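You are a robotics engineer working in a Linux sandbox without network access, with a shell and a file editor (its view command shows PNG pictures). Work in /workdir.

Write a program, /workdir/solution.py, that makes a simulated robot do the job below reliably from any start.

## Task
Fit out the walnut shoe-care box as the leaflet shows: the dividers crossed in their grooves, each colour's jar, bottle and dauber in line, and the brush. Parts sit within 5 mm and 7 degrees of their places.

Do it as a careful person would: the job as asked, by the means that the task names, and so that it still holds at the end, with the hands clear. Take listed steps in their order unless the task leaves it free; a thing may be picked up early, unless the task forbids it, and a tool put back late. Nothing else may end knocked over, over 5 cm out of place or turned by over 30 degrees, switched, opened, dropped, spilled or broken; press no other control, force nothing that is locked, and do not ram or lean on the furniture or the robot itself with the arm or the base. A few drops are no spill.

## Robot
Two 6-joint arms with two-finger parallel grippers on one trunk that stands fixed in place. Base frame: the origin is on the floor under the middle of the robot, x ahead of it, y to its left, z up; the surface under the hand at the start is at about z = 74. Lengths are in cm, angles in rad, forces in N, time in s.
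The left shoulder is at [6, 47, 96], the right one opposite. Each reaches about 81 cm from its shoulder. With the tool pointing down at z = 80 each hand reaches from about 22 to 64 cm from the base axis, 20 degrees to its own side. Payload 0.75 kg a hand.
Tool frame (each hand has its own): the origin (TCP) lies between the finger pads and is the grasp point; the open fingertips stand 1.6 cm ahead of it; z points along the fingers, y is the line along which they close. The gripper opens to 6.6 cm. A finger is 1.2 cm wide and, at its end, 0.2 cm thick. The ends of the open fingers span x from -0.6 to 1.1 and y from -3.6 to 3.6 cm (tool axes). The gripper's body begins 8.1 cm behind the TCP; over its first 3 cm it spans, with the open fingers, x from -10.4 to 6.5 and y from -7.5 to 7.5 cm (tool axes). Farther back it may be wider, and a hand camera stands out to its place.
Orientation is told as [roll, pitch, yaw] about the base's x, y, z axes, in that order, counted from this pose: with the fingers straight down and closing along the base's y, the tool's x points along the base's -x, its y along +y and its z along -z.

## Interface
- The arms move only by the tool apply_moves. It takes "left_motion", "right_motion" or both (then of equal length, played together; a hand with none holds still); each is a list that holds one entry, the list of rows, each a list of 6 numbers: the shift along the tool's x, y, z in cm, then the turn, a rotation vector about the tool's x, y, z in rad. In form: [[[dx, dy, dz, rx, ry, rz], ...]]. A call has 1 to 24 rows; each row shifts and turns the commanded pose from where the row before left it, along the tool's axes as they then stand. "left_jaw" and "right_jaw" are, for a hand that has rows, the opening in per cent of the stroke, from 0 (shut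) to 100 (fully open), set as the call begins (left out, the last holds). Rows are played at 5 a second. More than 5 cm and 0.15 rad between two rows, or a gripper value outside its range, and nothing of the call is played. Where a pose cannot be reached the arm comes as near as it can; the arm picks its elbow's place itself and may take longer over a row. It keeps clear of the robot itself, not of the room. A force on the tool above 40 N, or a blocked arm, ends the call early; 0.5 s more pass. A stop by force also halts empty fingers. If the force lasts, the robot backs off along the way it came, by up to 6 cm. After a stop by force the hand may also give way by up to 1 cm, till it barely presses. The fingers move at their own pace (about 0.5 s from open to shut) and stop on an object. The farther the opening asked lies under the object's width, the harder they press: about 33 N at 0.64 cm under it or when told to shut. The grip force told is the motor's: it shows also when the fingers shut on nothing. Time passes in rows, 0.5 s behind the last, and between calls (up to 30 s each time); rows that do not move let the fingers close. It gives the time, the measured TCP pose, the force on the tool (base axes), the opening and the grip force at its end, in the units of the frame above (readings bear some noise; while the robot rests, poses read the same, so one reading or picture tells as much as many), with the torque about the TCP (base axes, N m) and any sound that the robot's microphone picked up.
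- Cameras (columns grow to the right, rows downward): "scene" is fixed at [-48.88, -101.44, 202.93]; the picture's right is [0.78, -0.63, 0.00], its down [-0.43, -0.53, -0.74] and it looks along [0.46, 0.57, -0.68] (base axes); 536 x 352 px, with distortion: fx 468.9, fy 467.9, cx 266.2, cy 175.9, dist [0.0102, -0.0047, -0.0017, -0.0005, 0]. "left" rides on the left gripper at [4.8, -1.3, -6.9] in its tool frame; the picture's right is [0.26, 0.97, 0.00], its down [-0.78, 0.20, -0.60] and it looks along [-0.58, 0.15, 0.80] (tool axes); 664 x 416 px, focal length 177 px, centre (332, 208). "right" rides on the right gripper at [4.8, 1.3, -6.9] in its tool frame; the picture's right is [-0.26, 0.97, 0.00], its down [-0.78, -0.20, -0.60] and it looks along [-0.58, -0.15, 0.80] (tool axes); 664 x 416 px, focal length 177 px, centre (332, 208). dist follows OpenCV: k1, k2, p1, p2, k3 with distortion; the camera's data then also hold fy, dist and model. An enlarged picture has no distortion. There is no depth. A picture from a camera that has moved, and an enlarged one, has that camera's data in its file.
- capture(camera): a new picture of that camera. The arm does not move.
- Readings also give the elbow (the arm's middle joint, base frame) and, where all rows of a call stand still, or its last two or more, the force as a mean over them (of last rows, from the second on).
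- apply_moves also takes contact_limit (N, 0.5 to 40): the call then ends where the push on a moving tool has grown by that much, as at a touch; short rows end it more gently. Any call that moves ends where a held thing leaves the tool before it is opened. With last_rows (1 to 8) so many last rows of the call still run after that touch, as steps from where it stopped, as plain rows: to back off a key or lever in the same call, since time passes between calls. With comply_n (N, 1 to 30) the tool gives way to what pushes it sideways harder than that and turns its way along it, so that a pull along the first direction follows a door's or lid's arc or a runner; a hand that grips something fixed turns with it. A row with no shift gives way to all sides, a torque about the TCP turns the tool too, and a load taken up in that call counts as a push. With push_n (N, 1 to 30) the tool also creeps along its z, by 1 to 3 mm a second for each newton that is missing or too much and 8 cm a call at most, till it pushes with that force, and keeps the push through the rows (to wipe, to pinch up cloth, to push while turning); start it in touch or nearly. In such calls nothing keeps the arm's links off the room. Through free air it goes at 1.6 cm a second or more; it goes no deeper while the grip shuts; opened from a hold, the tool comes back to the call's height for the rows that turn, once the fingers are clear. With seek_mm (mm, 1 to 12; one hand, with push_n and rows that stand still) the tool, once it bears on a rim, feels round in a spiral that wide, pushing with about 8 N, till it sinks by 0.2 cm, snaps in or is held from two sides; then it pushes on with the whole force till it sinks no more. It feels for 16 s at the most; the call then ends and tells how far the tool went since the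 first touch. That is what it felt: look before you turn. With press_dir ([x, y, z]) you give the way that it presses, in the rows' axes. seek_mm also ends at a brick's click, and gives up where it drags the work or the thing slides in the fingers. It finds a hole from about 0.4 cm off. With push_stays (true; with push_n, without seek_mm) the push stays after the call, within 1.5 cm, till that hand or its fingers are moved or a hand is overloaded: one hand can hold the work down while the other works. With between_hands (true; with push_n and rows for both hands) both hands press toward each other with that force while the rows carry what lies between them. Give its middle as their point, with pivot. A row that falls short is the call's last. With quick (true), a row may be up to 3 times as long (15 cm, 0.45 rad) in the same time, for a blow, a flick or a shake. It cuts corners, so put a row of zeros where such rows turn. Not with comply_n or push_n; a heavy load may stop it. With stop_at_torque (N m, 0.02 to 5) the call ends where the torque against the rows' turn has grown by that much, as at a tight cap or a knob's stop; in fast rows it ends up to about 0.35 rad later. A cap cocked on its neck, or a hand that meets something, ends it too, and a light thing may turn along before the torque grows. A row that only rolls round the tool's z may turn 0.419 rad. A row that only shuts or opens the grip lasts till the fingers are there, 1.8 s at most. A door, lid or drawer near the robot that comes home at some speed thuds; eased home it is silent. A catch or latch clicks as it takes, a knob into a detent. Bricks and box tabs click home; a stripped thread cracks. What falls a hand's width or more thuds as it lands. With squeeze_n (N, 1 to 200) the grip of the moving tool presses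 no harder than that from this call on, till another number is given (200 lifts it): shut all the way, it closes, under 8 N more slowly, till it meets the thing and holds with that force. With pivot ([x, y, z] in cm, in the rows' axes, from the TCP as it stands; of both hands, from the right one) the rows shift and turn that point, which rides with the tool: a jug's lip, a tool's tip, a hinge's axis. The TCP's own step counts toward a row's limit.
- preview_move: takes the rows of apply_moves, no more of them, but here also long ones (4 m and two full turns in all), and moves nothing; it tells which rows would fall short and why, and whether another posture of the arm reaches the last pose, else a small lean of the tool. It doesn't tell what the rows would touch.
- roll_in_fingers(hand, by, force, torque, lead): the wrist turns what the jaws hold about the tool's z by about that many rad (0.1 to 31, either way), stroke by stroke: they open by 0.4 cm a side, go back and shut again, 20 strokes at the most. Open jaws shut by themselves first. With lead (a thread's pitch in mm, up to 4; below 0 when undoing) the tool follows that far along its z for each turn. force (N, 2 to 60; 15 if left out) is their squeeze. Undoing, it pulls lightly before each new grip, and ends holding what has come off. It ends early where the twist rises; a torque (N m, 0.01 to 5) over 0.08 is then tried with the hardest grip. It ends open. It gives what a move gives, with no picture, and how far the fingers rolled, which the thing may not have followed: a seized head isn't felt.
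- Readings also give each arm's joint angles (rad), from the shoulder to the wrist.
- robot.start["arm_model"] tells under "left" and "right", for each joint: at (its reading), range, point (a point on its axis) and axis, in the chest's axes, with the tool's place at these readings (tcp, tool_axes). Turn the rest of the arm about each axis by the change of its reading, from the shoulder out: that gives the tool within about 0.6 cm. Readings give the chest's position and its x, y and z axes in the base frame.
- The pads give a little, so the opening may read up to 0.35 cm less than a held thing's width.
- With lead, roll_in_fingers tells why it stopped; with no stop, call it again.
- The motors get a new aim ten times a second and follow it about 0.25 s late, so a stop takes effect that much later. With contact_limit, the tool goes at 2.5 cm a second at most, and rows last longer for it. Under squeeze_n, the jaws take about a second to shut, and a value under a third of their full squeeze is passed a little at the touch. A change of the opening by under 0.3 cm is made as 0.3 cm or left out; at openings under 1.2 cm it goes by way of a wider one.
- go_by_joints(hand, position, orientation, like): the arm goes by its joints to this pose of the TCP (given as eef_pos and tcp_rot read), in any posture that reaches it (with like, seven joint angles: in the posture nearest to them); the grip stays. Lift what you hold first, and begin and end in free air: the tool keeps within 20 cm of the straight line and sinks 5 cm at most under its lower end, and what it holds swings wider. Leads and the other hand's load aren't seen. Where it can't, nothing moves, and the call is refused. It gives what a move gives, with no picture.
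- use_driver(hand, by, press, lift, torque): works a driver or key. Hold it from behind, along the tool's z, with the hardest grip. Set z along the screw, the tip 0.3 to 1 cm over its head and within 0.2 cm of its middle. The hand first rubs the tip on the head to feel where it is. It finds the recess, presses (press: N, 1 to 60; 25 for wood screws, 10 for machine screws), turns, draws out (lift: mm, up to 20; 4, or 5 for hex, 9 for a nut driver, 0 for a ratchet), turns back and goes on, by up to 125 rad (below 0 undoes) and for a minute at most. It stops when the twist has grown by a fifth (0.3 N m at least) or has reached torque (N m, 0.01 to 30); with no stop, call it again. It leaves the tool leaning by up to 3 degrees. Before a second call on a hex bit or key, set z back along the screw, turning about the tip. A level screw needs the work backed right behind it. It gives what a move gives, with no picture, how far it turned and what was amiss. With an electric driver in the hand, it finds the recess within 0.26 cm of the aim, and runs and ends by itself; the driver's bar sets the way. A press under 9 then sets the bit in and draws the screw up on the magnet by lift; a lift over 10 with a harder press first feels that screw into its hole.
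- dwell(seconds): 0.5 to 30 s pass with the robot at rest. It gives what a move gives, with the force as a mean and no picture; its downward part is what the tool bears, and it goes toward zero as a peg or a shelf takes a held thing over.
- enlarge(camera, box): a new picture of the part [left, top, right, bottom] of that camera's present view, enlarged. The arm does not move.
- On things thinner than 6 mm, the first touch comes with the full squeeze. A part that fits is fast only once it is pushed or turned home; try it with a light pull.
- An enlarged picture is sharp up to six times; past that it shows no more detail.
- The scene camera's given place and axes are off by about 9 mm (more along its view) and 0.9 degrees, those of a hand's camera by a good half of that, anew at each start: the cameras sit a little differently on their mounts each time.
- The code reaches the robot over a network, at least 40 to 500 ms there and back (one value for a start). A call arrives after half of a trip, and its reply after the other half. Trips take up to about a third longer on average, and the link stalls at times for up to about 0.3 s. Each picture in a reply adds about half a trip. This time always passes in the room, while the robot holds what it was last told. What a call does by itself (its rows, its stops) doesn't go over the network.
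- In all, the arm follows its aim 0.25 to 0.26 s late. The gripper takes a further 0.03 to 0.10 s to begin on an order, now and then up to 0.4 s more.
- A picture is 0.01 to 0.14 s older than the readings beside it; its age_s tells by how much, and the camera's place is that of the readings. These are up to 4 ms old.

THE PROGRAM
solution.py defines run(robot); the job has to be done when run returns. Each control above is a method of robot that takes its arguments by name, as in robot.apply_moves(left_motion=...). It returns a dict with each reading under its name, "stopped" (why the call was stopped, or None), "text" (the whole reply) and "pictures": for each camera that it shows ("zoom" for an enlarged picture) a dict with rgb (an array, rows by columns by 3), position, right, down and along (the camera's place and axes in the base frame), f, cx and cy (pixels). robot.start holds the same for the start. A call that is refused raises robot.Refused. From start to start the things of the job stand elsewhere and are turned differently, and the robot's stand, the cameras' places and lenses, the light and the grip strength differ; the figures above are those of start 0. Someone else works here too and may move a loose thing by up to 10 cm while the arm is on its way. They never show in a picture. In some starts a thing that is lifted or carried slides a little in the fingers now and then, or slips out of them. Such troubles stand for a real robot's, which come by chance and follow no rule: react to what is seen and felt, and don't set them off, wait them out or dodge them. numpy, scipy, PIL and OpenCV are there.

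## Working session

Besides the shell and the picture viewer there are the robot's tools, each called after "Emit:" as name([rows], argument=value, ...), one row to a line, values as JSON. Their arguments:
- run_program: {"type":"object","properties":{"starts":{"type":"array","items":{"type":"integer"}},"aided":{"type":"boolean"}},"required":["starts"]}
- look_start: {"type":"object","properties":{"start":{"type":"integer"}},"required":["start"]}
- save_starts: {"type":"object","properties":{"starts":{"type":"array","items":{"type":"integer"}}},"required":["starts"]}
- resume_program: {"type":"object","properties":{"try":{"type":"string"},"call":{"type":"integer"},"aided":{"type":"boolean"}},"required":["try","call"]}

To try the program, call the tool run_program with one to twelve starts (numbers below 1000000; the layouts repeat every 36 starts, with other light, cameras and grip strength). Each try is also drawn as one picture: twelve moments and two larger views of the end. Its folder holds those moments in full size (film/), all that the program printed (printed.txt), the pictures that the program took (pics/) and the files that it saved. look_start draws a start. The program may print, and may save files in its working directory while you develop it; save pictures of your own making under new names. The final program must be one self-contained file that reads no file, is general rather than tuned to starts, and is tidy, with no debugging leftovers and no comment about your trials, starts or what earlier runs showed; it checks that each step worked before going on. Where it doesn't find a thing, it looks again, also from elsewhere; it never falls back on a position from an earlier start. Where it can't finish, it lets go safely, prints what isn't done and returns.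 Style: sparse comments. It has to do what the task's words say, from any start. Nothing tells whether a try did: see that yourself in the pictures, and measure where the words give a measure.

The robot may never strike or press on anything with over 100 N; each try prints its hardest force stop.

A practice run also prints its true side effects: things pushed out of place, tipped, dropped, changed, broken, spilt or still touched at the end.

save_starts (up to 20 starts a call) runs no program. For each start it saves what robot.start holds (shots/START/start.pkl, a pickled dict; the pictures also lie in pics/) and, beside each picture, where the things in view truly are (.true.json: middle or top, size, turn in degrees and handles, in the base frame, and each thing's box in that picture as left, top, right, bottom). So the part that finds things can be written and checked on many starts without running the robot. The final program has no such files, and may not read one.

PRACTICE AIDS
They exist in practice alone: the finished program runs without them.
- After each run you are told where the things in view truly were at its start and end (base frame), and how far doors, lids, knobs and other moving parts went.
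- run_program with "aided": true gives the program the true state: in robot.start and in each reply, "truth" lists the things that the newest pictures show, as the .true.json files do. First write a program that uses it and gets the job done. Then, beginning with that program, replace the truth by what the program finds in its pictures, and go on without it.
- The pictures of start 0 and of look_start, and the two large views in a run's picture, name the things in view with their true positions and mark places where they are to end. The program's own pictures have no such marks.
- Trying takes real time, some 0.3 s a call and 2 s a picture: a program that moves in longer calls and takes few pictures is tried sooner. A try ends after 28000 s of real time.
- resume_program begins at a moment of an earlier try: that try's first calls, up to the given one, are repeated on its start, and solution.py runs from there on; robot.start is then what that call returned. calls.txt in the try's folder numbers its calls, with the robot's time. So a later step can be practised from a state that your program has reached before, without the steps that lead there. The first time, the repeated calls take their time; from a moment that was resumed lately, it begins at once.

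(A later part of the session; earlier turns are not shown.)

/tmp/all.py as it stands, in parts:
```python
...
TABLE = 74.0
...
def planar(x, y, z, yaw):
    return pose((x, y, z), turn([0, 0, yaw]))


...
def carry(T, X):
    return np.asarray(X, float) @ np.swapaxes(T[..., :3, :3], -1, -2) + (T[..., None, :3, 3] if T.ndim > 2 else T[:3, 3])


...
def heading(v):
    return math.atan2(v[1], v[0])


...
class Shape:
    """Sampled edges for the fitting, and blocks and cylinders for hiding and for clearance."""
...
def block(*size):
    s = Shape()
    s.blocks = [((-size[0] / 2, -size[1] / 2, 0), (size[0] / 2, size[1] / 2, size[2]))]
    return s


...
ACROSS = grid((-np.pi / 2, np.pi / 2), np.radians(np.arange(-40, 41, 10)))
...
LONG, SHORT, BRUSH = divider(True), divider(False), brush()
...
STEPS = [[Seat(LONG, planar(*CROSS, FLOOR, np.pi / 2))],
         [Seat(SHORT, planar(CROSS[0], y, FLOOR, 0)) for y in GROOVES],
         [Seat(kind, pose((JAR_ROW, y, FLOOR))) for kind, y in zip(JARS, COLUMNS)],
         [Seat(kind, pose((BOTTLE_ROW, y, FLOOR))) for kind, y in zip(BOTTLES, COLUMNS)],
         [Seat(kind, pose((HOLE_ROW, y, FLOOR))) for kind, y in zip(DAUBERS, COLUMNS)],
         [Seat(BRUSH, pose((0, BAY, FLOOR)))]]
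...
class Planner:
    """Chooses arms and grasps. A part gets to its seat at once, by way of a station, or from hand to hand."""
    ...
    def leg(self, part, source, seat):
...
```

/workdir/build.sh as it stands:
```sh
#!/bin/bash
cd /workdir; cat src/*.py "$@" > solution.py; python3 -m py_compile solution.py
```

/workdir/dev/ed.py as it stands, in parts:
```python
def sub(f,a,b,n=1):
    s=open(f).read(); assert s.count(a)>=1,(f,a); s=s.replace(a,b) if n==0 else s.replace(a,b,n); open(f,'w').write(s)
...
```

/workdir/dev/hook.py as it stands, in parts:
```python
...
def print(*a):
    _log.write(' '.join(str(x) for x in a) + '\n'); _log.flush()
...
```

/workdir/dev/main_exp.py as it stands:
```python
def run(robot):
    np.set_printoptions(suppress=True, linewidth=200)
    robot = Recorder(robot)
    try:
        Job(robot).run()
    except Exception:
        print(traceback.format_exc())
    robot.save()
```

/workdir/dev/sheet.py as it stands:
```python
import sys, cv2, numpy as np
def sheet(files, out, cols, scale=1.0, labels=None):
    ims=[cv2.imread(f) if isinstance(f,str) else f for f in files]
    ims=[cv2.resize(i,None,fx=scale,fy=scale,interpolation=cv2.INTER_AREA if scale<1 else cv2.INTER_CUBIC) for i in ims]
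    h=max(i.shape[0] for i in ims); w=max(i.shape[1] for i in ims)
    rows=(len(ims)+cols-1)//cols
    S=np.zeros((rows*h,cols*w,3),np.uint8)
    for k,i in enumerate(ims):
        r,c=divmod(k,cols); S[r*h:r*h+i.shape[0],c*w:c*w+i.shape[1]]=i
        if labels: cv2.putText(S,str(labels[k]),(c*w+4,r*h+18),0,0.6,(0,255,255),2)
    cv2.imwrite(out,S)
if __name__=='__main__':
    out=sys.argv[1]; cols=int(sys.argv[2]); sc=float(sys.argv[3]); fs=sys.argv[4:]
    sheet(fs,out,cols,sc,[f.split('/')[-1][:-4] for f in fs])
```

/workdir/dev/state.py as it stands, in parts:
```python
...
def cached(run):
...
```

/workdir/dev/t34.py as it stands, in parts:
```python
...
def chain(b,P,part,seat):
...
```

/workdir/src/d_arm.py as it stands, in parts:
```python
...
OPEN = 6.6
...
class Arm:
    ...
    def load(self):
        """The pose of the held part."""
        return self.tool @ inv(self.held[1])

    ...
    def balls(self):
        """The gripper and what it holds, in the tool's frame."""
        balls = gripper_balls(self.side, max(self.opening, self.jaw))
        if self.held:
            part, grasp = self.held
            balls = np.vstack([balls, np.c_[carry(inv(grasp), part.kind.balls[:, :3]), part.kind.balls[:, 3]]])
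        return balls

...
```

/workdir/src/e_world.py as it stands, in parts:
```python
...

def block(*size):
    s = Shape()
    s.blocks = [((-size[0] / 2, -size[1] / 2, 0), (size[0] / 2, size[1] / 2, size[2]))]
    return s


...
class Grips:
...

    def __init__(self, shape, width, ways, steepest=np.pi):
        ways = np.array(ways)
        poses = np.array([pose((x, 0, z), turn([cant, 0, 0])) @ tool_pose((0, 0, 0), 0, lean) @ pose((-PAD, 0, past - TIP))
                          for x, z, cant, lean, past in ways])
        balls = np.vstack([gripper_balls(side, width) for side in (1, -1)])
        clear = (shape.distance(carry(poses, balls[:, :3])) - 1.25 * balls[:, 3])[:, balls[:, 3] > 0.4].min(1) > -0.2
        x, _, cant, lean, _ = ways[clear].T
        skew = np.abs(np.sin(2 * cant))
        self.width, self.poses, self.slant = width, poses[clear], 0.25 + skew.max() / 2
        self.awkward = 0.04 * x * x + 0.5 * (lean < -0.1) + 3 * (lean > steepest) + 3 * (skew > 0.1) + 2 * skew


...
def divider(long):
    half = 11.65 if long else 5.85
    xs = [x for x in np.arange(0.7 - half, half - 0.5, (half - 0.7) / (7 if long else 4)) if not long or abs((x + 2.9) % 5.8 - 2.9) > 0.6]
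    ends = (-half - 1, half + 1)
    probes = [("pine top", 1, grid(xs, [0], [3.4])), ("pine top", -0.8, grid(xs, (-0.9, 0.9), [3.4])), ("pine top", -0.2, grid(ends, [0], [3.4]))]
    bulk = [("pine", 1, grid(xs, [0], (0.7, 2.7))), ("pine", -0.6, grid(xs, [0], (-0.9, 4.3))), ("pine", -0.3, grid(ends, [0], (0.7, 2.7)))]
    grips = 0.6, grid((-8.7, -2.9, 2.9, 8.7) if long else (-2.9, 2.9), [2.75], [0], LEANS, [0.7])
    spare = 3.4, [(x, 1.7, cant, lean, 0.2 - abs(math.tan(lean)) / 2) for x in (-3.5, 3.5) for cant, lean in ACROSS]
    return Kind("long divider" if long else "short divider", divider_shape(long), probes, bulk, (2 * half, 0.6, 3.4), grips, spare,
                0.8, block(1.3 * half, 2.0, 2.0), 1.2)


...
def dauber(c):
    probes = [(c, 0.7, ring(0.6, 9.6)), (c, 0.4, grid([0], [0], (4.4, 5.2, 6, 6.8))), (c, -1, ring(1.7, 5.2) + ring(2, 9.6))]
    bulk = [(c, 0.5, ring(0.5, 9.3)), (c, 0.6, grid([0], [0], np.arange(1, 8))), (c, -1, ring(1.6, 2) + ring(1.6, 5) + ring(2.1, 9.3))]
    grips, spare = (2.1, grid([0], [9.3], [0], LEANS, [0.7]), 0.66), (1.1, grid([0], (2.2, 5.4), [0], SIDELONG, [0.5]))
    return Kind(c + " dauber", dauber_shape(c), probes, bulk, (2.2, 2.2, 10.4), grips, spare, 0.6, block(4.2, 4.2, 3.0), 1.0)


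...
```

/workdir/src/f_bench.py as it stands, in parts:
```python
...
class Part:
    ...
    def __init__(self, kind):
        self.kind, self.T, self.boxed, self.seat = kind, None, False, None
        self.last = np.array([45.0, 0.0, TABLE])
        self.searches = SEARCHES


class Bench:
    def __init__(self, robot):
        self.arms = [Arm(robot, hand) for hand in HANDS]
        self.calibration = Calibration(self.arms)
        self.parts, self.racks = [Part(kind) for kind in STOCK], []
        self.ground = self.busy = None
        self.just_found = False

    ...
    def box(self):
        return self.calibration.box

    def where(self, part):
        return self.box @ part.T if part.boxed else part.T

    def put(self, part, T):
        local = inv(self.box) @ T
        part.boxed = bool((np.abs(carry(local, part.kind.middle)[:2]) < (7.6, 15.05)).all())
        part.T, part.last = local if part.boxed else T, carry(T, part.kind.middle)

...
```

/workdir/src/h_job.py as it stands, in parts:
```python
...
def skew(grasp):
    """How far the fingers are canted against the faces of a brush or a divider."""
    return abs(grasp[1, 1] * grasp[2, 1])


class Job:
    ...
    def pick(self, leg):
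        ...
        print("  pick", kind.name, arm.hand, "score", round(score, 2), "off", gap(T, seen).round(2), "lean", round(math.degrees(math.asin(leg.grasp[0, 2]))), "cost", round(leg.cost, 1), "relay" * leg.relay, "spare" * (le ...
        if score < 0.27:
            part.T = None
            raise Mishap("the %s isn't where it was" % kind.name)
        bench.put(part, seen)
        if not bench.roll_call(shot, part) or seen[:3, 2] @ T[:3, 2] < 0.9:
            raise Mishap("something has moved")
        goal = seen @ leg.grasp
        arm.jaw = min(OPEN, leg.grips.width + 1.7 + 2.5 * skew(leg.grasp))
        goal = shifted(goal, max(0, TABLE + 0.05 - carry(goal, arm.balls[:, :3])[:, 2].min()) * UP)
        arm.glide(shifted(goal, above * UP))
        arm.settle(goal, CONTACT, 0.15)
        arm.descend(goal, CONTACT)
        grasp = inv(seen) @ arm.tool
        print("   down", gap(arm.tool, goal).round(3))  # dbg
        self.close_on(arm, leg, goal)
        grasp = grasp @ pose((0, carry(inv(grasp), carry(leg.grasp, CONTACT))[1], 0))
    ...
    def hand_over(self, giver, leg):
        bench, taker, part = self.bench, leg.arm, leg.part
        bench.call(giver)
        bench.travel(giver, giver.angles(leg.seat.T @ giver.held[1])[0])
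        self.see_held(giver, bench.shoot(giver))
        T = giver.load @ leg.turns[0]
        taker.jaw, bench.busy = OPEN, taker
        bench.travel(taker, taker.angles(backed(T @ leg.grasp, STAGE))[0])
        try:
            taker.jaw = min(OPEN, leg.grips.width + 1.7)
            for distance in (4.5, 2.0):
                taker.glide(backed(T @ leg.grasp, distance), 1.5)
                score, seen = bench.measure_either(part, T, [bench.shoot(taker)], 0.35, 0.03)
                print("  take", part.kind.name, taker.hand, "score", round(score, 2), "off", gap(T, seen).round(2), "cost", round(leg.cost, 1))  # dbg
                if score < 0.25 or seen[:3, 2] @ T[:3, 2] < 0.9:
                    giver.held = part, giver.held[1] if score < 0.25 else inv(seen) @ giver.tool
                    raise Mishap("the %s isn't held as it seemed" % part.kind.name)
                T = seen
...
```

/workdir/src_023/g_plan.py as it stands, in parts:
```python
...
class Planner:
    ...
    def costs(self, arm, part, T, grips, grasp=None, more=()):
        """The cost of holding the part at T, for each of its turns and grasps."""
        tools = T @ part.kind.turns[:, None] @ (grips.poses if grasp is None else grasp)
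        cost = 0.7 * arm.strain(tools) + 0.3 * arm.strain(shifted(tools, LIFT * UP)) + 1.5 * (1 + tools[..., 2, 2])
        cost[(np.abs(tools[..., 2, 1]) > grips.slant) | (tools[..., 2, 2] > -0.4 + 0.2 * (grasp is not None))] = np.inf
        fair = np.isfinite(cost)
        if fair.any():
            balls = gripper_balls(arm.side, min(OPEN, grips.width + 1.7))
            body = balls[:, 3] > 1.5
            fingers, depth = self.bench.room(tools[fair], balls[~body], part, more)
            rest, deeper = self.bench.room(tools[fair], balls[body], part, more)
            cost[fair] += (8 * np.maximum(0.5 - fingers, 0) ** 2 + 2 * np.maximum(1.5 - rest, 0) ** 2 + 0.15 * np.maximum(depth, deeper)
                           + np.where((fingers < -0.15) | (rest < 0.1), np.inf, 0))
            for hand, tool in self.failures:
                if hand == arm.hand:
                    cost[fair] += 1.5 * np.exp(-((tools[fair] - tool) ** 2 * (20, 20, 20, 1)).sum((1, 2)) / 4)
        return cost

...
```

```bash
cd /workdir && grep -v "box fit\|\[call" runs/025_start30/log.txt | tail -40; cat dev/lib.py dev/t30.py dev/ed.py; python3 dev/pics.py 2>&1 | tail -3; ls runs/025_start30
```

```text
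cwd /workdir/runs/025_start30 ['long']
   find long divider 1 1.69 0.61 [ 25.49 -15.14  76.58   0.     0.     1.  ]
   find short divider 1 1.68 0.57 [ 35.13 -33.35  76.57   0.     0.     1.  ]
   find short divider 1 1.66 0.56 [ 33.27 -37.21  76.45   0.     0.     1.  ]
   find short divider 1 1.68 0.6 [ 31.38 -40.88  76.59   0.     0.     1.  ]
   find black bottle 1 1.64 0.61 [54.4  -3.09 78.07  0.    0.    1.  ]
   find brown bottle 1 1.81 0.64 [54.86 12.83 77.97  0.    0.    1.  ]
   find red bottle 1 1.8 0.63 [28.34 13.94 78.11  0.    0.    1.  ]
   find blue bottle 1 1.97 0.71 [ 59.78 -17.24  78.1    0.     0.     1.  ]
   find black jar 1 1.67 0.55 [46.48 10.47 76.51  0.    0.    1.  ]
   find brown jar 1 1.76 0.56 [23.89  3.01 76.55  0.    0.    1.  ]
   find red jar 1 1.65 0.53 [54.57  4.72 76.45  0.    0.    1.  ]
   find blue jar 1 1.77 0.56 [36.17  9.51 76.51  0.    0.    1.  ]
   find black dauber 1 1.37 0.48 [ 59.67 -39.97  79.68   0.     0.     1.  ]
   find brown dauber 1 1.6 0.57 [ 52.11 -43.48  79.64   0.     0.     1.  ]
   find red dauber 1 1.38 0.46 [ 48.23 -45.23  79.71   0.     0.     1.  ]
   find blue dauber 1 1.55 0.51 [ 55.93 -41.72  79.62   0.     0.     1.  ]
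   find brush 1 1.88 0.61 [ 58.13 -28.51  76.38   0.     0.     1.  ]
  pick long divider right score 0.61 off [-0.06 -0.01 -0.09  0.    0.   -0.  ] lean 0 cost 0.4  
   down [-0.038  0.058  0.001  0.004  0.     0.001]
   opening 0.47 [-0.016  0.037 -0.006  0.002 -0.    -0.007]
DROP long divider [ 29.9 -16.   80.7]
MISHAP dropped opening 6.57 [ 28.9 -13.   82.3]
   find long divider 28 1.96 0.81 [ 29.69 -16.11  74.31   0.     1.     0.09]
   find long divider 28 1.97 0.8 [ 29.7  -16.11  74.38  -0.    -1.     0.  ]
   find long divider 28 1.96 0.8 [ 29.7  -16.11  74.39  -0.    -1.     0.  ]
   find long divider 28 1.97 0.81 [ 29.71 -16.11  74.38  -0.    -1.    -0.  ]
   find long divider 28 1.91 0.78 [ 29.71 -16.12  74.38  -0.    -1.    -0.  ]
Not in place: long divider, short divider, short divider, short divider, black jar, brown jar, red jar, blue jar, black bottle, brown bottle, red bottle, blue bottle, black dauber, brown dauber, red dauber, blue dauber, brush
import glob,sys,pickle,time,json
_src=''.join(open(f).read() for f in sorted(glob.glob('/workdir/src/*.py')))
open('/tmp/all.py','w').write(_src)
exec(compile(_src,'/tmp/all.py','exec'))
sys.path.insert(0,'/workdir/dev')
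from sheet import sheet
np.set_printoptions(suppress=True,precision=3,linewidth=190)
def camT(p): return pose(p['position'],Rotation.from_matrix(np.array([p['right'],p['down'],p['along']]).T).as_matrix())
def rd(r,h): return pose(r[h+'_eef_pos'],Rotation.from_euler('xyz',r[h+'_tcp_rot']).as_matrix()@DOWN_TOOL)
def draw(view,items,scale=2,crop=None):
    im=np.clip(view.rgb[...,::-1],0,255).astype(np.uint8).copy()
    im[view.free<.5]//=2
    im=cv2.resize(im,None,fx=scale,fy=scale,interpolation=cv2.INTER_CUBIC)
    allu=[]
    for it in items:
        shape,T=it[:2]; col=it[2] if len(it)>2 else (0,255,255)
        E=shape.edges(carry(inv(T),view.eye),T[2,:3]); u=(view.project(carry(T,E[:,:3]))+.5)*scale
        allu.append(u)
        for x,y in u.astype(int):
            if 0<=x<im.shape[1] and 0<=y<im.shape[0]: im[y,x]=col; im[y-1,x]=col
    if crop is not None:
        u=np.concatenate(allu); u=u[u[:,0]>-1000]; c=np.median(u,0) if len(u) else np.zeros(2)
        w,h=crop; x=int(np.clip(c[0]-w/2,0,max(0,im.shape[1]-w))); y=int(np.clip(c[1]-h/2,0,max(0,im.shape[0]-h)))
        im=im[y:y+h,x:x+w]
    return im
from state import *
def show(leg):
    g=leg.grasp; nm=leg.part.kind.name.split()
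    return f"{nm[0][:3]}{nm[-1][0].upper()}{leg.arm.hand[0]}{np.degrees(np.arcsin(g[0,2])):.0f}"+(f"c{np.degrees(np.arcsin(g[2,1])):.0f}" if abs(g[2,1])>.01 else '')+f":{leg.cost:.0f}"+(('>box' if leg.seat.boxed else '>tab') if leg.relay else '')
def whole(b,limit=5):
    P=Planner(b); out=[]
    for seats in STEPS:
        seats=list(seats); n=0
        while seats and n<12:
            n+=1
            leg=P.next_leg(seats)
            if leg is not None and leg.seat is None: out.append('SPARE '+show(leg)); break
            if leg is None: out.append('FAIL:'+','.join(x.kind.name for x in seats)); break
            if leg.cost>limit or leg.relay: out.append(show(leg))
            b.put(leg.part,b.where(leg.seat))
            if not leg.relay: leg.part.seat=leg.seat; seats.remove(leg.seat)
    return out
if __name__=='__main__':
  for run in sys.argv[1:]:
    t=time.time(); b=cached(run); o=whole(b); print(run,f'{time.time()-t:.0f}s',' '.join(o))
def sub(f,a,b,n=1):
    s=open(f).read(); assert s.count(a)>=1,(f,a); s=s.replace(a,b) if n==0 else s.replace(a,b,n); open(f,'w').write(s)
A,S,V,D,W,B,P,J=['/workdir/src/'+n+'.py' for n in 'a_geometry b_shapes c_vision d_arm e_world f_bench g_plan h_job'.split()]
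    d=glob.glob('/workdir/runs/'+sys.argv[1]+'*')[0]; R=pickle.load(open(d+'/rec.pkl','rb'))
                                 ~~~~~~~~^^^
IndexError: list index out of range
calls.txt
film
film.png
log.txt
pics
printed.txt
rec.pkl
solution.py
```

```bash
cd /workdir/dev && cat > t38.py <<'E'
from t34 import *
b=cached('025_start30'); P=Planner(b)
R=pickle.load(open('/workdir/runs/025_start30/rec.pkl','rb')); last={}
for n,k,r in R['calls']:
    for t in r.get('truth',[]): last[t['name']]=t
for n,t in last.items(): print(n,t['centre'],t.get('yaw'),t.get('tilt'),t.get('size'))
print(b.box[:3,3],heading(b.box[:3,0]))
for p in b.parts: print(p.kind.name, carry(b.where(p),p.kind.middle).round(1), round(np.degrees(heading(b.where(p)[:3,0]))))
E
python3 t38.py; cat pics.py
```

```text
walnut shoe-care box [41.9, -12.5, 76.2] -89.0 0 [30.1, 15.2, 4.4]
long divider [30.7, -15.6, 74.3] -94.0 90 [23.3, 0.6, 3.4]
short divider [32.6, -40.4, 76.5] -26.0 0 [11.7, 0.6, 3.4]
black polish jar [47.2, 11.1, 76.6] -132.0 0 [4.7, 4.7, 5.3]
black tint bottle [55.2, -2.4, 78.2] -87.0 0 [4.6, 4.6, 8.4]
black dauber [60.9, -39.2, 79.8] -65.0 0 [2.2, 2.2, 10.4]
brown polish jar [24.6, 3.4, 76.6] -22.0 0 [4.7, 4.7, 5.3]
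brown tint bottle [55.4, 13.5, 78.2] -40.0 0 [4.6, 4.6, 8.4]
brown dauber [53.3, -42.8, 79.8] -65.0 0 [2.2, 2.2, 10.4]
red polish jar [55.3, 5.4, 76.6] -50.0 0 [4.7, 4.7, 5.3]
red tint bottle [28.9, 14.3, 78.2] 179.0 0 [4.6, 4.6, 8.4]
red dauber [49.5, -44.6, 79.8] -65.0 0 [2.2, 2.2, 10.4]
blue polish jar [36.8, 10.0, 76.6] -67.0 0 [4.7, 4.7, 5.3]
blue tint bottle [60.7, -16.5, 78.2] 81.0 0 [4.6, 4.6, 8.4]
[ 41.069 -13.027  74.   ] -0.0012273652075404538
long divider [ 25.6 -15.1  76.5] 88
short divider [ 35.2 -33.3  76.6] 154
short divider [ 33.3 -37.1  76.6] 153
short divider [ 31.5 -40.8  76.6] 154
black bottle [54.4 -3.  78.1] 0
brown bottle [54.8 12.9 78. ] 0
red bottle [28.3 14.  78.1] 0
blue bottle [ 59.8 -17.1  78.1] 0
black jar [46.5 10.5 76.5] 0
brown jar [23.9  3.1 76.5] 0
red jar [54.6  4.8 76.5] 0
blue jar [36.2  9.5 76.5] 0
black dauber [ 59.7 -39.9  79.7] 0
brown dauber [ 52.1 -43.4  79.7] 0
red dauber [ 48.3 -45.2  79.7] 0
blue dauber [ 55.9 -41.6  79.7] 0
brush [ 58.2 -28.4  76.4] 73
import pickle,sys,cv2,numpy as np,glob
d=glob.glob('/workdir/runs/'+sys.argv[1]+'*')[0]; R=pickle.load(open(d+'/rec.pkl','rb'))
P=[r for n,k,r in R['calls'] if n in('capture','enlarge')]
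ims=[]; opts=[a for a in sys.argv[2:] if '=' in a]; o=dict(a.split('=') for a in opts); sc=float(o.get('s',1.5)); cols=int(o.get('c',2))
for k in [int(a) for a in sys.argv[2:] if '=' not in a]:
    r=P[k-1]; im=cv2.imdecode(list(r['pictures'].values())[0]['rgb'],1)[...,::-1]
    im=np.clip(255*(im/255.)**.75,0,255).astype(np.uint8)
    im=cv2.resize(im,None,fx=sc,fy=sc,interpolation=cv2.INTER_CUBIC)
    if o.get('e','1')=='1':
      for i,u in enumerate(R.get('fits',{}).get(k,[])[-4:]):
        for x,y in ((u+.5)*sc).astype(int):
            if 0<x<im.shape[1] and 0<y<im.shape[0]: im[y-1:y+1,x]=[(0,255,255),(255,0,255),(255,255,0),(0,255,0)][i%4]
    im=im[:int(float(o.get('h',300))*sc),int(float(o.get('x0',60))*sc):int(float(o.get('x1',604))*sc)].copy()
    cv2.putText(im,str(k),(5,20),0,.7,(255,255,255),2); ims.append(im)
    if 't' in o: print(k,[(t['name'][:14],t['centre'],t['yaw'],t['tilt']) for t in r.get('truth',[]) if o['t'] in t['name']])
ims+=[ims[0]*0]*(-len(ims)%cols)
cv2.imwrite('/workdir/view/a.png',np.vstack([np.hstack(ims[i:i+cols]) for i in range(0,len(ims),cols)]))
```

```bash
cd /workdir && grep -n "picture" runs/025_start30/log.txt | sed -n '20,26p'; python3 dev/pics.py 025_start30 21 22 23 24 s=1.3 e=0
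```

```text
36:   [call 48 picture 20]
54:   [call 52 picture 21]
61:   [call 70 picture 22]
63:   [call 73 picture 23]
65:   [call 77 picture 24]
68:   [call 80 picture 25]
70:   [call 83 picture 26]
```

View /workdir/view/a.png

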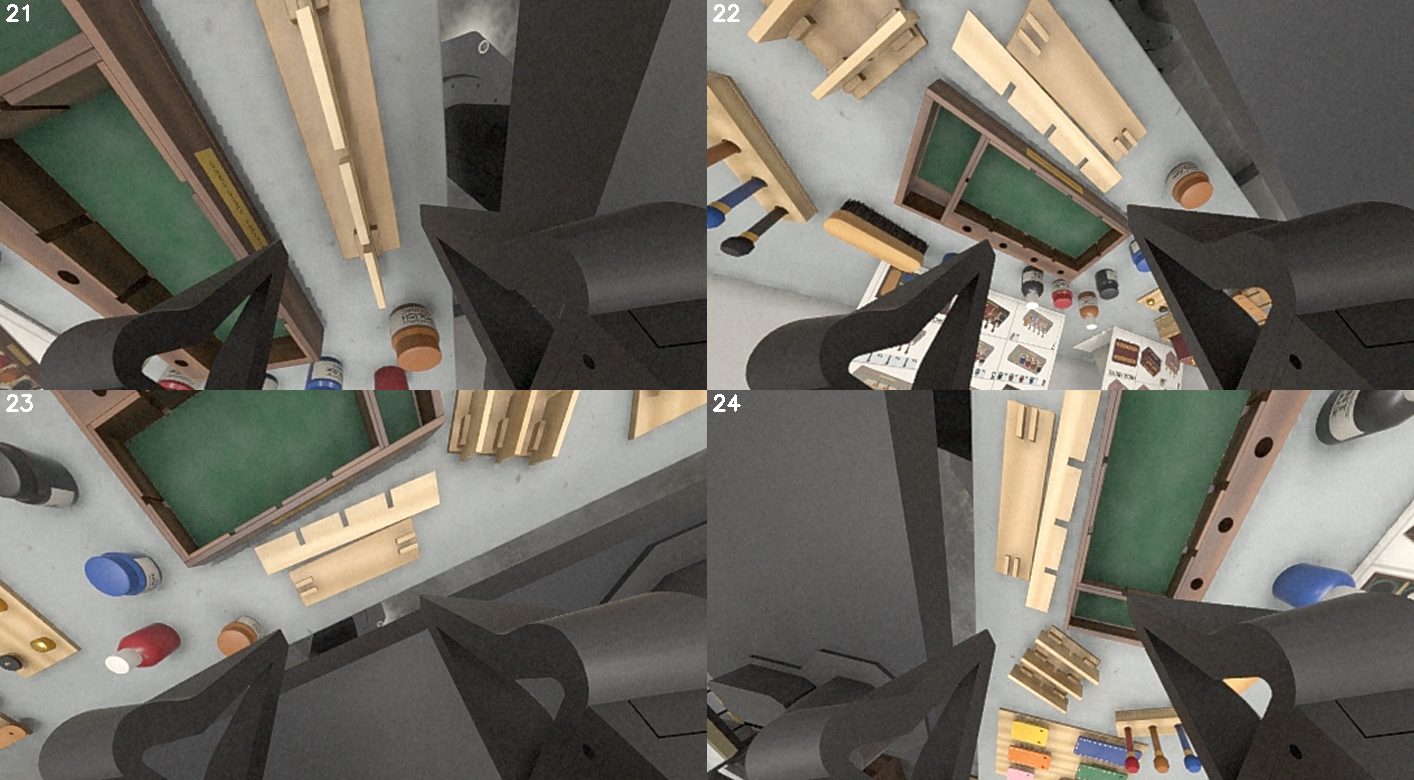

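```bash
cd /workdir && cp -r src src_025 && cd dev && cat > e1.py <<'E'
from ed import *
sub(W,'''def block(*size):
    s = Shape()
    s.blocks = [((-size[0] / 2, -size[1] / 2, 0), (size[0] / 2, size[1] / 2, size[2]))]
    return s''','''def stand(*sizes):
    s = Shape()
    s.blocks = [((-x / 2, -y / 2, 0), (x / 2, y / 2, z)) for x, y, z in sizes]
    return s''')
sub(W,'block(1.3 * half, 2.0, 2.0)','stand((1.3 * half, 2.0, 2.0), (1.36 * half, 4.4, 0.75))')
sub(W,'block(4.2, 4.2, 3.0)','stand((4.2, 4.2, 3.0))')
sub(W,'''    def __init__(self, shape, width, ways, steepest=np.pi):''','''    def __init__(self, shape, width, ways, steepest=np.pi, slack=1.7):''')
sub(W,'''        self.width, self.poses, self.slant = width, poses[clear], 0.25 + skew.max() / 2
''','''        self.width, self.gape, self.poses, self.slant = width, min(OPEN, width + slack), poses[clear], 0.25 + skew.max() / 2
''')
sub(W,'''    spare = 3.4, [(x, 1.7, cant, lean, 0.2 - abs(math.tan(lean)) / 2) for x in (-3.5, 3.5) for cant, lean in ACROSS]''',
'''    spots = (-9.8, -3.5, 3.5, 9.8) if long else (-4.8, -3.5, 3.5, 4.8)
    spare = 3.4, [(x, 1.7, cant, lean, 0.2 - abs(math.tan(lean)) / 2) for x in spots for cant, lean in ACROSS], np.pi, 1.0''')
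sub(P,'min(OPEN, grips.width + 1.7)','grips.gape',0)
sub(J,'min(OPEN, leg.grips.width + 1.7 + 2.5 * skew(leg.grasp))','min(OPEN, leg.grips.gape + 2.5 * skew(leg.grasp))')
sub(J,'min(OPEN, leg.grips.width + 1.7)','leg.grips.gape',0)
sub(P,'np.where((fingers < -0.15) | (rest < 0.1), np.inf, 0))','np.where((fingers < (-0.15 if grips is part.kind.grips else -0.5)) | (rest < 0.1), np.inf, 0))')
E
python3 e1.py; cat > t38.py <<'E'
from t34 import *
b=cached('025_start30'); P=Planner(b); part=b.parts[0]
rest=[r for r in LONG.rests if not r.boxed and r.tilt==0.04][-1]
for yaw in (86,266):
  T=planar(29.7,-16.1,TABLE,np.radians(yaw))@rest.T
  b.put(part,T); print(carry(T,LONG.middle),T[:3,2],chain(b,P,part,STEPS[0][0]))
E
python3 t38.py
```

```text
[ 29.7 -16.1  74.3] [ 0.998 -0.07   0.   ] (['SPARE r ax[ 0. -1. -0.] at[-3.5  0.5  1.7] c17.1 S', 'hand l ax[ 0.5  0.  -0.8] at[-2.9  0.   2.8] c14.1[30. -0. 88.][0.3 0.9 0.4]', 'place l ax[ 0.5  0.  -0.8] at[-2.9  0.   2.8] c0.4'], 1.5)
[ 29.7 -16.1  74.3] [-0.998  0.07   0.   ] (['SPARE r ax[ 0.  1. -0.] at[-3.5 -0.5  1.7] c17.1 S', 'hand l ax[ 0.5  0.  -0.8] at[-2.9  0.   2.8] c14.3[41. -0. 88.][ 0.4 -0.5  0.8]', 'place l ax[ 0.5  0.  -0.8] at[-2.9  0.   2.8] c0.4'], 1.4)
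```

```bash
cd /workdir/dev && cat > e1.py <<'E'
from ed import *
sub(P,'np.where((fingers < (-0.15 if grips is part.kind.grips else -0.5)) | (rest < 0.1), np.inf, 0))','np.where((fingers < -0.15) | (rest < 0.1), np.inf, 0))')
sub(P,'''            body = balls[:, 3] > 1.5
''','''            body = balls[:, 3] > 1.5
            balls[~body, 3] *= 1 if grips is part.kind.grips else 0.5
''')
E
python3 e1.py; python3 t38.py; for r in 024_start15 024_start6; do python3 t30.py $r; done; cd ..; cat > dev/scenes.py <<'E'

SCENES = {30: ['long'], 31: ['short'], 32: ['bottle'], 33: ['jar'], 35: ['dauber'], 0: ['brush'], 1: ['short', 'dauber'], 2: ['bottle', 'dauber']}
E
./build.sh dev/hook.py dev/scenes.py dev/drop.py dev/main_exp.py
```

```text
[ 29.7 -16.1  74.3] [ 0.998 -0.07   0.   ] (['SPARE r ax[ 0.2  1.  -0. ] at[ 9.7 -0.6  1.7] c17.7 S', 'hand l ax[ 0.5  0.  -0.8] at[-2.9  0.   2.8] c14.0[39. -1. 88.][-0.5 -0.8  0.3]', 'place l ax[ 0.5  0.  -0.8] at[-2.9  0.   2.8] c0.4'], 1.3)
[ 29.7 -16.1  74.3] [-0.998  0.07   0.   ] (['SPARE r ax[ 0.2 -1.  -0. ] at[9.7 0.6 1.7] c17.7 S', 'hand l ax[ 0.5  0.  -0.8] at[-2.9  0.   2.8] c14.4[42. -0. 95.][-0.7  0.6  0.5]', 'place l ax[ 0.5  0.  -0.8] at[-2.9  0.   2.8] c0.4'], 1.3)
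024_start15 14s shoDr0:5>tab shoDr0:5>tab blaDr-44:10>box broDr-48:10>box
024_start6 13s shoDr0:5>tab blaDr-44:9>box broDr-56:6
```

Emit:
run_program(starts=[30,32,33,35,0], aided=true)

```text
start 30: the program ran to its end; ended at 1075 s after 564 calls; force stops 0; side effects: none; picture: runs/026_start30/film.png
truly, at the start (base frame, cm): walnut shoe-care box middle [41.9, -12.5, 76.2], turned -89.0 degrees; long divider middle [26.4, -14.8, 76.5], turned -91.0 degrees; short divider middle [36.3, -32.9, 76.5], turned -26.0 degrees; short divider middle [34.5, -36.7, 76.5], turned -26.0 degrees; short divider middle [32.6, -40.4, 76.5], turned -26.0 degrees; black polish jar middle [47.2, 11.1, 76.6], turned -132.0 degrees; black tint bottle middle [55.2, -2.4, 78.2], turned -87.0 degrees; black dauber middle [60.9, -39.2, 79.8], turned -65.0 degrees; brown polish jar middle [24.6, 3.4, 76.6], turned -22.0 degrees; brown tint bottle middle [55.4, 13.5, 78.2], turned -40.0 degrees; brown dauber middle [53.3, -42.8, 79.8], turned -65.0 degrees; red polish jar middle [55.3, 5.4, 76.6], turned -50.0 degrees; red tint bottle middle [28.9, 14.3, 78.2], turned 179.0 degrees; red dauber middle [49.5, -44.6, 79.8], turned -65.0 degrees; blue polish jar middle [36.8, 10.0, 76.6], turned -67.0 degrees; blue tint bottle middle [60.7, -16.5, 78.2], turned 81.0 degrees
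truly, at the end (base frame, cm): walnut shoe-care box middle [45.2, -11.7, 76.2], turned -100.0 degrees; long divider middle [44.6, -8.9, 76.7], turned -100.0 degrees; short divider middle [43.6, -14.5, 76.7], turned -10.0 degrees; short divider middle [44.6, -8.9, 76.7], turned 171.0 degrees; short divider middle [45.5, -3.1, 76.7], turned 171.0 degrees; black polish jar middle [43.4, -0.1, 77.6], turned -143.0 degrees; black tint bottle middle [48.9, -0.6, 79.2], turned -116.0 degrees; black dauber middle [53.2, -1.5, 80.2], turned -60.0 degrees; brown polish jar middle [42.3, -5.3, 77.6], turned -47.0 degrees; brown tint bottle middle [48.0, -6.8, 79.2], turned -20.0 degrees; brown dauber middle [52.2, -7.1, 80.2], turned -14.0 degrees; red polish jar middle [41.5, -11.4, 77.6], turned -45.0 degrees; red tint bottle middle [47.0, -12.1, 79.2], turned 108.0 degrees; blue polish jar middle [40.2, -16.7, 77.6], turned -17.0 degrees; blue tint bottle middle [46.2, -17.9, 79.2], turned 41.0 degrees; blue dauber middle [50.3, -18.7, 80.2], turned -45.0 degrees

start 32: the program ran to its end; ended at 980 s after 478 calls; force stops 0; side effects: none; picture: runs/026_start32/film.png
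truly, at the start (base frame, cm): walnut shoe-care box middle [48.0, -3.1, 76.2], turned -90.0 degrees; long divider middle [34.7, -2.9, 76.5], turned -81.0 degrees; short divider middle [34.0, -21.5, 76.5], turned 0.0 degrees; short divider middle [34.0, -25.7, 76.5], turned 0.0 degrees; short divider middle [34.0, -29.9, 76.5], turned 0.0 degrees; black polish jar middle [68.5, 29.8, 76.6], turned 32.0 degrees; black tint bottle middle [42.6, 25.2, 78.2], turned 11.0 degrees; black dauber middle [58.2, -35.3, 79.8], turned -95.0 degrees; brown polish jar middle [31.9, 18.6, 76.6], turned 169.0 degrees; brown tint bottle middle [63.5, 5.5, 78.2], turned 56.0 degrees; brown dauber middle [49.8, -34.6, 79.8], turned -95.0 degrees; red polish jar middle [60.6, 14.2, 76.6], turned 116.0 degrees; red tint bottle middle [26.8, 29.5, 78.2], turned -174.0 degrees; red dauber middle [45.6, -34.2, 79.8], turned -95.0 degrees; blue polish jar middle [42.5, 16.8, 76.6], turned -64.0 degrees; blue tint bottle middle [52.9, 27.7, 78.2], turned 26.0 degrees
truly, at the end (base frame, cm): walnut shoe-care box middle [48.0, -3.0, 76.2], turned -90.0 degrees; long divider middle [46.9, -0.2, 76.7], turned -90.0 degrees; short divider middle [46.9, -6.0, 76.7], turned 0.0 degrees; short divider middle [46.9, -0.2, 76.7], turned -180.0 degrees; short divider middle [46.9, 5.6, 76.7], turned 0.0 degrees; black polish jar middle [44.1, 8.6, 77.6], turned 92.0 degrees; black tint bottle middle [49.9, 8.5, 79.2], turned 26.0 degrees; black dauber middle [54.1, 8.5, 80.2], turned -142.0 degrees; brown polish jar middle [44.2, 2.6, 77.6], turned -131.0 degrees; brown tint bottle middle [50.0, 2.6, 79.2], turned -4.0 degrees; brown dauber middle [54.3, 2.7, 80.2], turned 69.0 degrees; red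 polish jar middle [44.2, -3.1, 77.6], turned 100.0 degrees; red tint bottle middle [50.0, -3.1, 79.2], turned -54.0 degrees; red dauber middle [54.1, -3.2, 80.2], turned 40.0 degrees; blue polish jar middle [43.9, -9.1, 77.6], turned 148.0 degrees; blue tint bottle middle [50.0, -9.2, 79.2], turned 67.0 degrees

start 33: the program ran to its end; ended at 1211 s after 623 calls; force stops 0; side effects: none; picture: runs/026_start33/film.png
truly, at the start (base frame, cm): walnut shoe-care box middle [48.9, -3.0, 76.2], turned 89.0 degrees; long divider middle [27.2, 4.0, 76.5], turned -80.0 degrees; short divider middle [28.6, -14.5, 76.5], turned 5.0 degrees; short divider middle [29.0, -18.7, 76.5], turned 5.0 degrees; short divider middle [29.4, -22.9, 76.5], turned 5.0 degrees; black polish jar middle [44.2, 24.7, 76.6], turned 171.0 degrees; black tint bottle middle [35.0, 34.6, 78.2], turned 17.0 degrees; black dauber middle [53.6, -26.1, 79.8], turned -88.0 degrees; brown polish jar middle [27.4, 20.9, 76.6], turned -122.0 degrees; brown tint bottle middle [59.9, 37.1, 78.2], turned -79.0 degrees; brown dauber middle [45.2, -26.4, 79.8], turned -88.0 degrees; red polish jar middle [52.3, 21.1, 76.6], turned 58.0 degrees; red tint bottle middle [25.6, 32.2, 78.2], turned 116.0 degrees; red dauber middle [41.0, -26.5, 79.8], turned -88.0 degrees; blue polish jar middle [35.6, 25.9, 76.6], turned -62.0 degrees; blue tint bottle middle [62.2, 28.4, 78.2], turned -59.0 degrees
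truly, at the end (base frame, cm): walnut shoe-care box middle [51.1, -2.7, 76.2], turned 94.0 degrees; long divider middle [52.4, -5.3, 76.7], turned -86.0 degrees; short divider middle [52.0, 0.5, 76.7], turned -176.0 degrees; black polish jar middle [56.0, -13.6, 77.6], turned 161.0 degrees; red polish jar middle [55.1, -2.3, 77.6], turned 122.0 degrees; blue polish jar middle [54.7, 3.6, 77.6], turned 77.0 degrees; blue tint bottle middle [48.9, 3.2, 79.2], turned -84.0 degrees; blue dauber middle [44.4, 2.8, 80.2], turned -39.0 degrees; buffing brush middle [50.4, 9.1, 77.5], turned -86.0 degrees; yellow leather sample middle [32.1, -38.3, 75.8], turned -90.0 degrees; orange leather sample middle [33.0, -46.5, 75.8], turned -90.0 degrees; knurled brass foot middle [34.9, 42.5, 75.5], turned -90.0 degrees; pink leather sample middle [31.6, -54.7, 75.8], turned -90.0 degrees; sample board middle [40.4, -46.5, 74.8], turned -90.0 degrees; fittings board middle [40.9, 45.3, 75.1], turned -90.0 degrees; knurled brass foot middle [46.9, 42.5, 75.5], turned -90.0 degrees

start 35: the program ran to its end; ended at 1101 s after 537 calls; force stops 0; side effects: none; picture: runs/026_start35/film.png
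truly, at the start (base frame, cm): walnut shoe-care box middle [48.5, -8.2, 76.2], turned -90.0 degrees; long divider middle [33.7, -13.9, 76.5], turned -99.0 degrees; short divider middle [37.8, -30.5, 76.5], turned 1.0 degrees; short divider middle [37.9, -34.7, 76.5], turned 1.0 degrees; short divider middle [38.0, -38.9, 76.5], turned 1.0 degrees; black polish jar middle [46.9, 14.9, 76.6], turned -92.0 degrees; black tint bottle middle [28.4, 6.0, 78.2], turned -25.0 degrees; black dauber middle [64.7, -39.2, 79.8], turned -107.0 degrees; brown polish jar middle [38.0, 13.8, 76.6], turned -91.0 degrees; brown tint bottle middle [56.9, 21.5, 78.2], turned 147.0 degrees; brown dauber middle [56.6, -36.8, 79.8], turned -107.0 degrees; red polish jar middle [62.3, 10.9, 76.6], turned -55.0 degrees; red tint bottle middle [32.2, 27.1, 78.2], turned -57.0 degrees; red dauber middle [52.6, -35.6, 79.8], turned -107.0 degrees; blue polish jar middle [43.7, 25.4, 76.6], turned -131.0 degrees; blue tint bottle middle [69.6, 21.0, 78.2], turned -45.0 degrees
truly, at the end (base frame, cm): walnut shoe-care box middle [48.4, -8.2, 76.2], turned -90.0 degrees; long divider middle [47.4, -5.5, 76.7], turned -90.0 degrees; short divider middle [47.3, -11.3, 76.7], turned 0.0 degrees; short divider middle [47.4, -5.5, 76.7], turned 0.0 degrees; short divider middle [47.4, 0.3, 76.7], turned -180.0 degrees; black polish jar middle [44.7, 3.0, 77.6], turned -106.0 degrees; black tint bottle middle [50.3, 3.0, 79.2], turned -55.0 degrees; black dauber middle [54.7, 3.1, 80.2], turned -82.0 degrees; brown polish jar middle [44.6, -2.6, 77.6], turned -151.0 degrees; brown tint bottle middle [50.2, -2.4, 79.2], turned 87.0 degrees; brown dauber middle [54.7, -2.5, 80.2], turned -32.0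 degrees; red polish jar middle [44.5, -8.4, 77.6], turned -70.0 degrees; red tint bottle middle [50.2, -8.4, 79.2], turned 153.0 degrees; red dauber middle [54.7, -8.3, 80.2], turned -46.0 degrees; blue polish jar middle [44.7, -14.4, 77.6], turned -71.0 degrees; blue tint bottle middle [50.3, -14.2, 79.2], turned -57.0 degrees

start 0: the program ran to its end; ended at 1664 s after 895 calls; force stops 0; side effects: none; picture: runs/026_start0/film.png
truly, at the start (base frame, cm): walnut shoe-care box middle [43.0, -8.0, 76.2], turned -90.0 degrees; long divider middle [25.8, -10.9, 76.5], turned -94.0 degrees; short divider middle [28.1, -32.3, 76.5], turned -3.0 degrees; short divider middle [27.9, -36.5, 76.5], turned -3.0 degrees; short divider middle [27.6, -40.7, 76.5], turned -3.0 degrees; black polish jar middle [56.8, -21.6, 76.6], turned 23.0 degrees; black tint bottle middle [25.5, 10.1, 78.2], turned 83.0 degrees; black dauber middle [54.5, -39.0, 79.8], turned -81.0 degrees; brown polish jar middle [30.6, 20.2, 76.6], turned 4.0 degrees; brown tint bottle middle [53.9, 16.7, 78.2], turned 4.0 degrees; brown dauber middle [46.2, -40.2, 79.8], turned -81.0 degrees; red polish jar middle [58.2, 5.3, 76.6], turned 99.0 degrees; red tint bottle middle [27.1, 31.8, 78.2], turned -30.0 degrees; red dauber middle [42.1, -40.9, 79.8], turned -81.0 degrees; blue polish jar middle [42.8, 13.6, 76.6], turned 11.0 degrees; blue tint bottle middle [37.3, 22.5, 78.2], turned -10.0 degrees
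truly, at the end (base frame, cm): walnut shoe-care box middle [43.1, -7.9, 76.2], turned -90.0 degrees; long divider middle [42.1, -5.1, 76.7], turned -90.0 degrees; short divider middle [42.0, -10.9, 76.7], turned 0.0 degrees; short divider middle [42.0, -5.2, 76.7], turned 180.0 degrees; short divider middle [42.1, 0.6, 77.2], turned 0.0 degrees; black polish jar middle [56.8, -21.6, 76.6], turned 23.0 degrees; black tint bottle middle [25.5, 10.1, 78.2], turned 83.0 degrees; black dauber middle [54.5, -39.0, 79.8], turned -81.0 degrees; brown polish jar middle [30.6, 20.2, 76.6], turned 4.0 degrees; brown tint bottle middle [53.9, 16.7, 78.2], turned 4.0 degrees; brown dauber middle [46.2, -40.2, 79.8], turned -81.0 degrees; red polish jar middle [58.2, 5.3, 76.6], turned 99.0 degrees; red tint bottle middle [27.1, 31.8, 78.2], turned -30.0 degrees; red dauber middle [42.1, -40.9, 79.8], turned -81.0 degrees; blue polish jar middle [42.8, 13.6, 76.6], turned 11.0 degrees; blue tint bottle middle [37.3, 22.5, 78.2], turned -10.0 degrees
```

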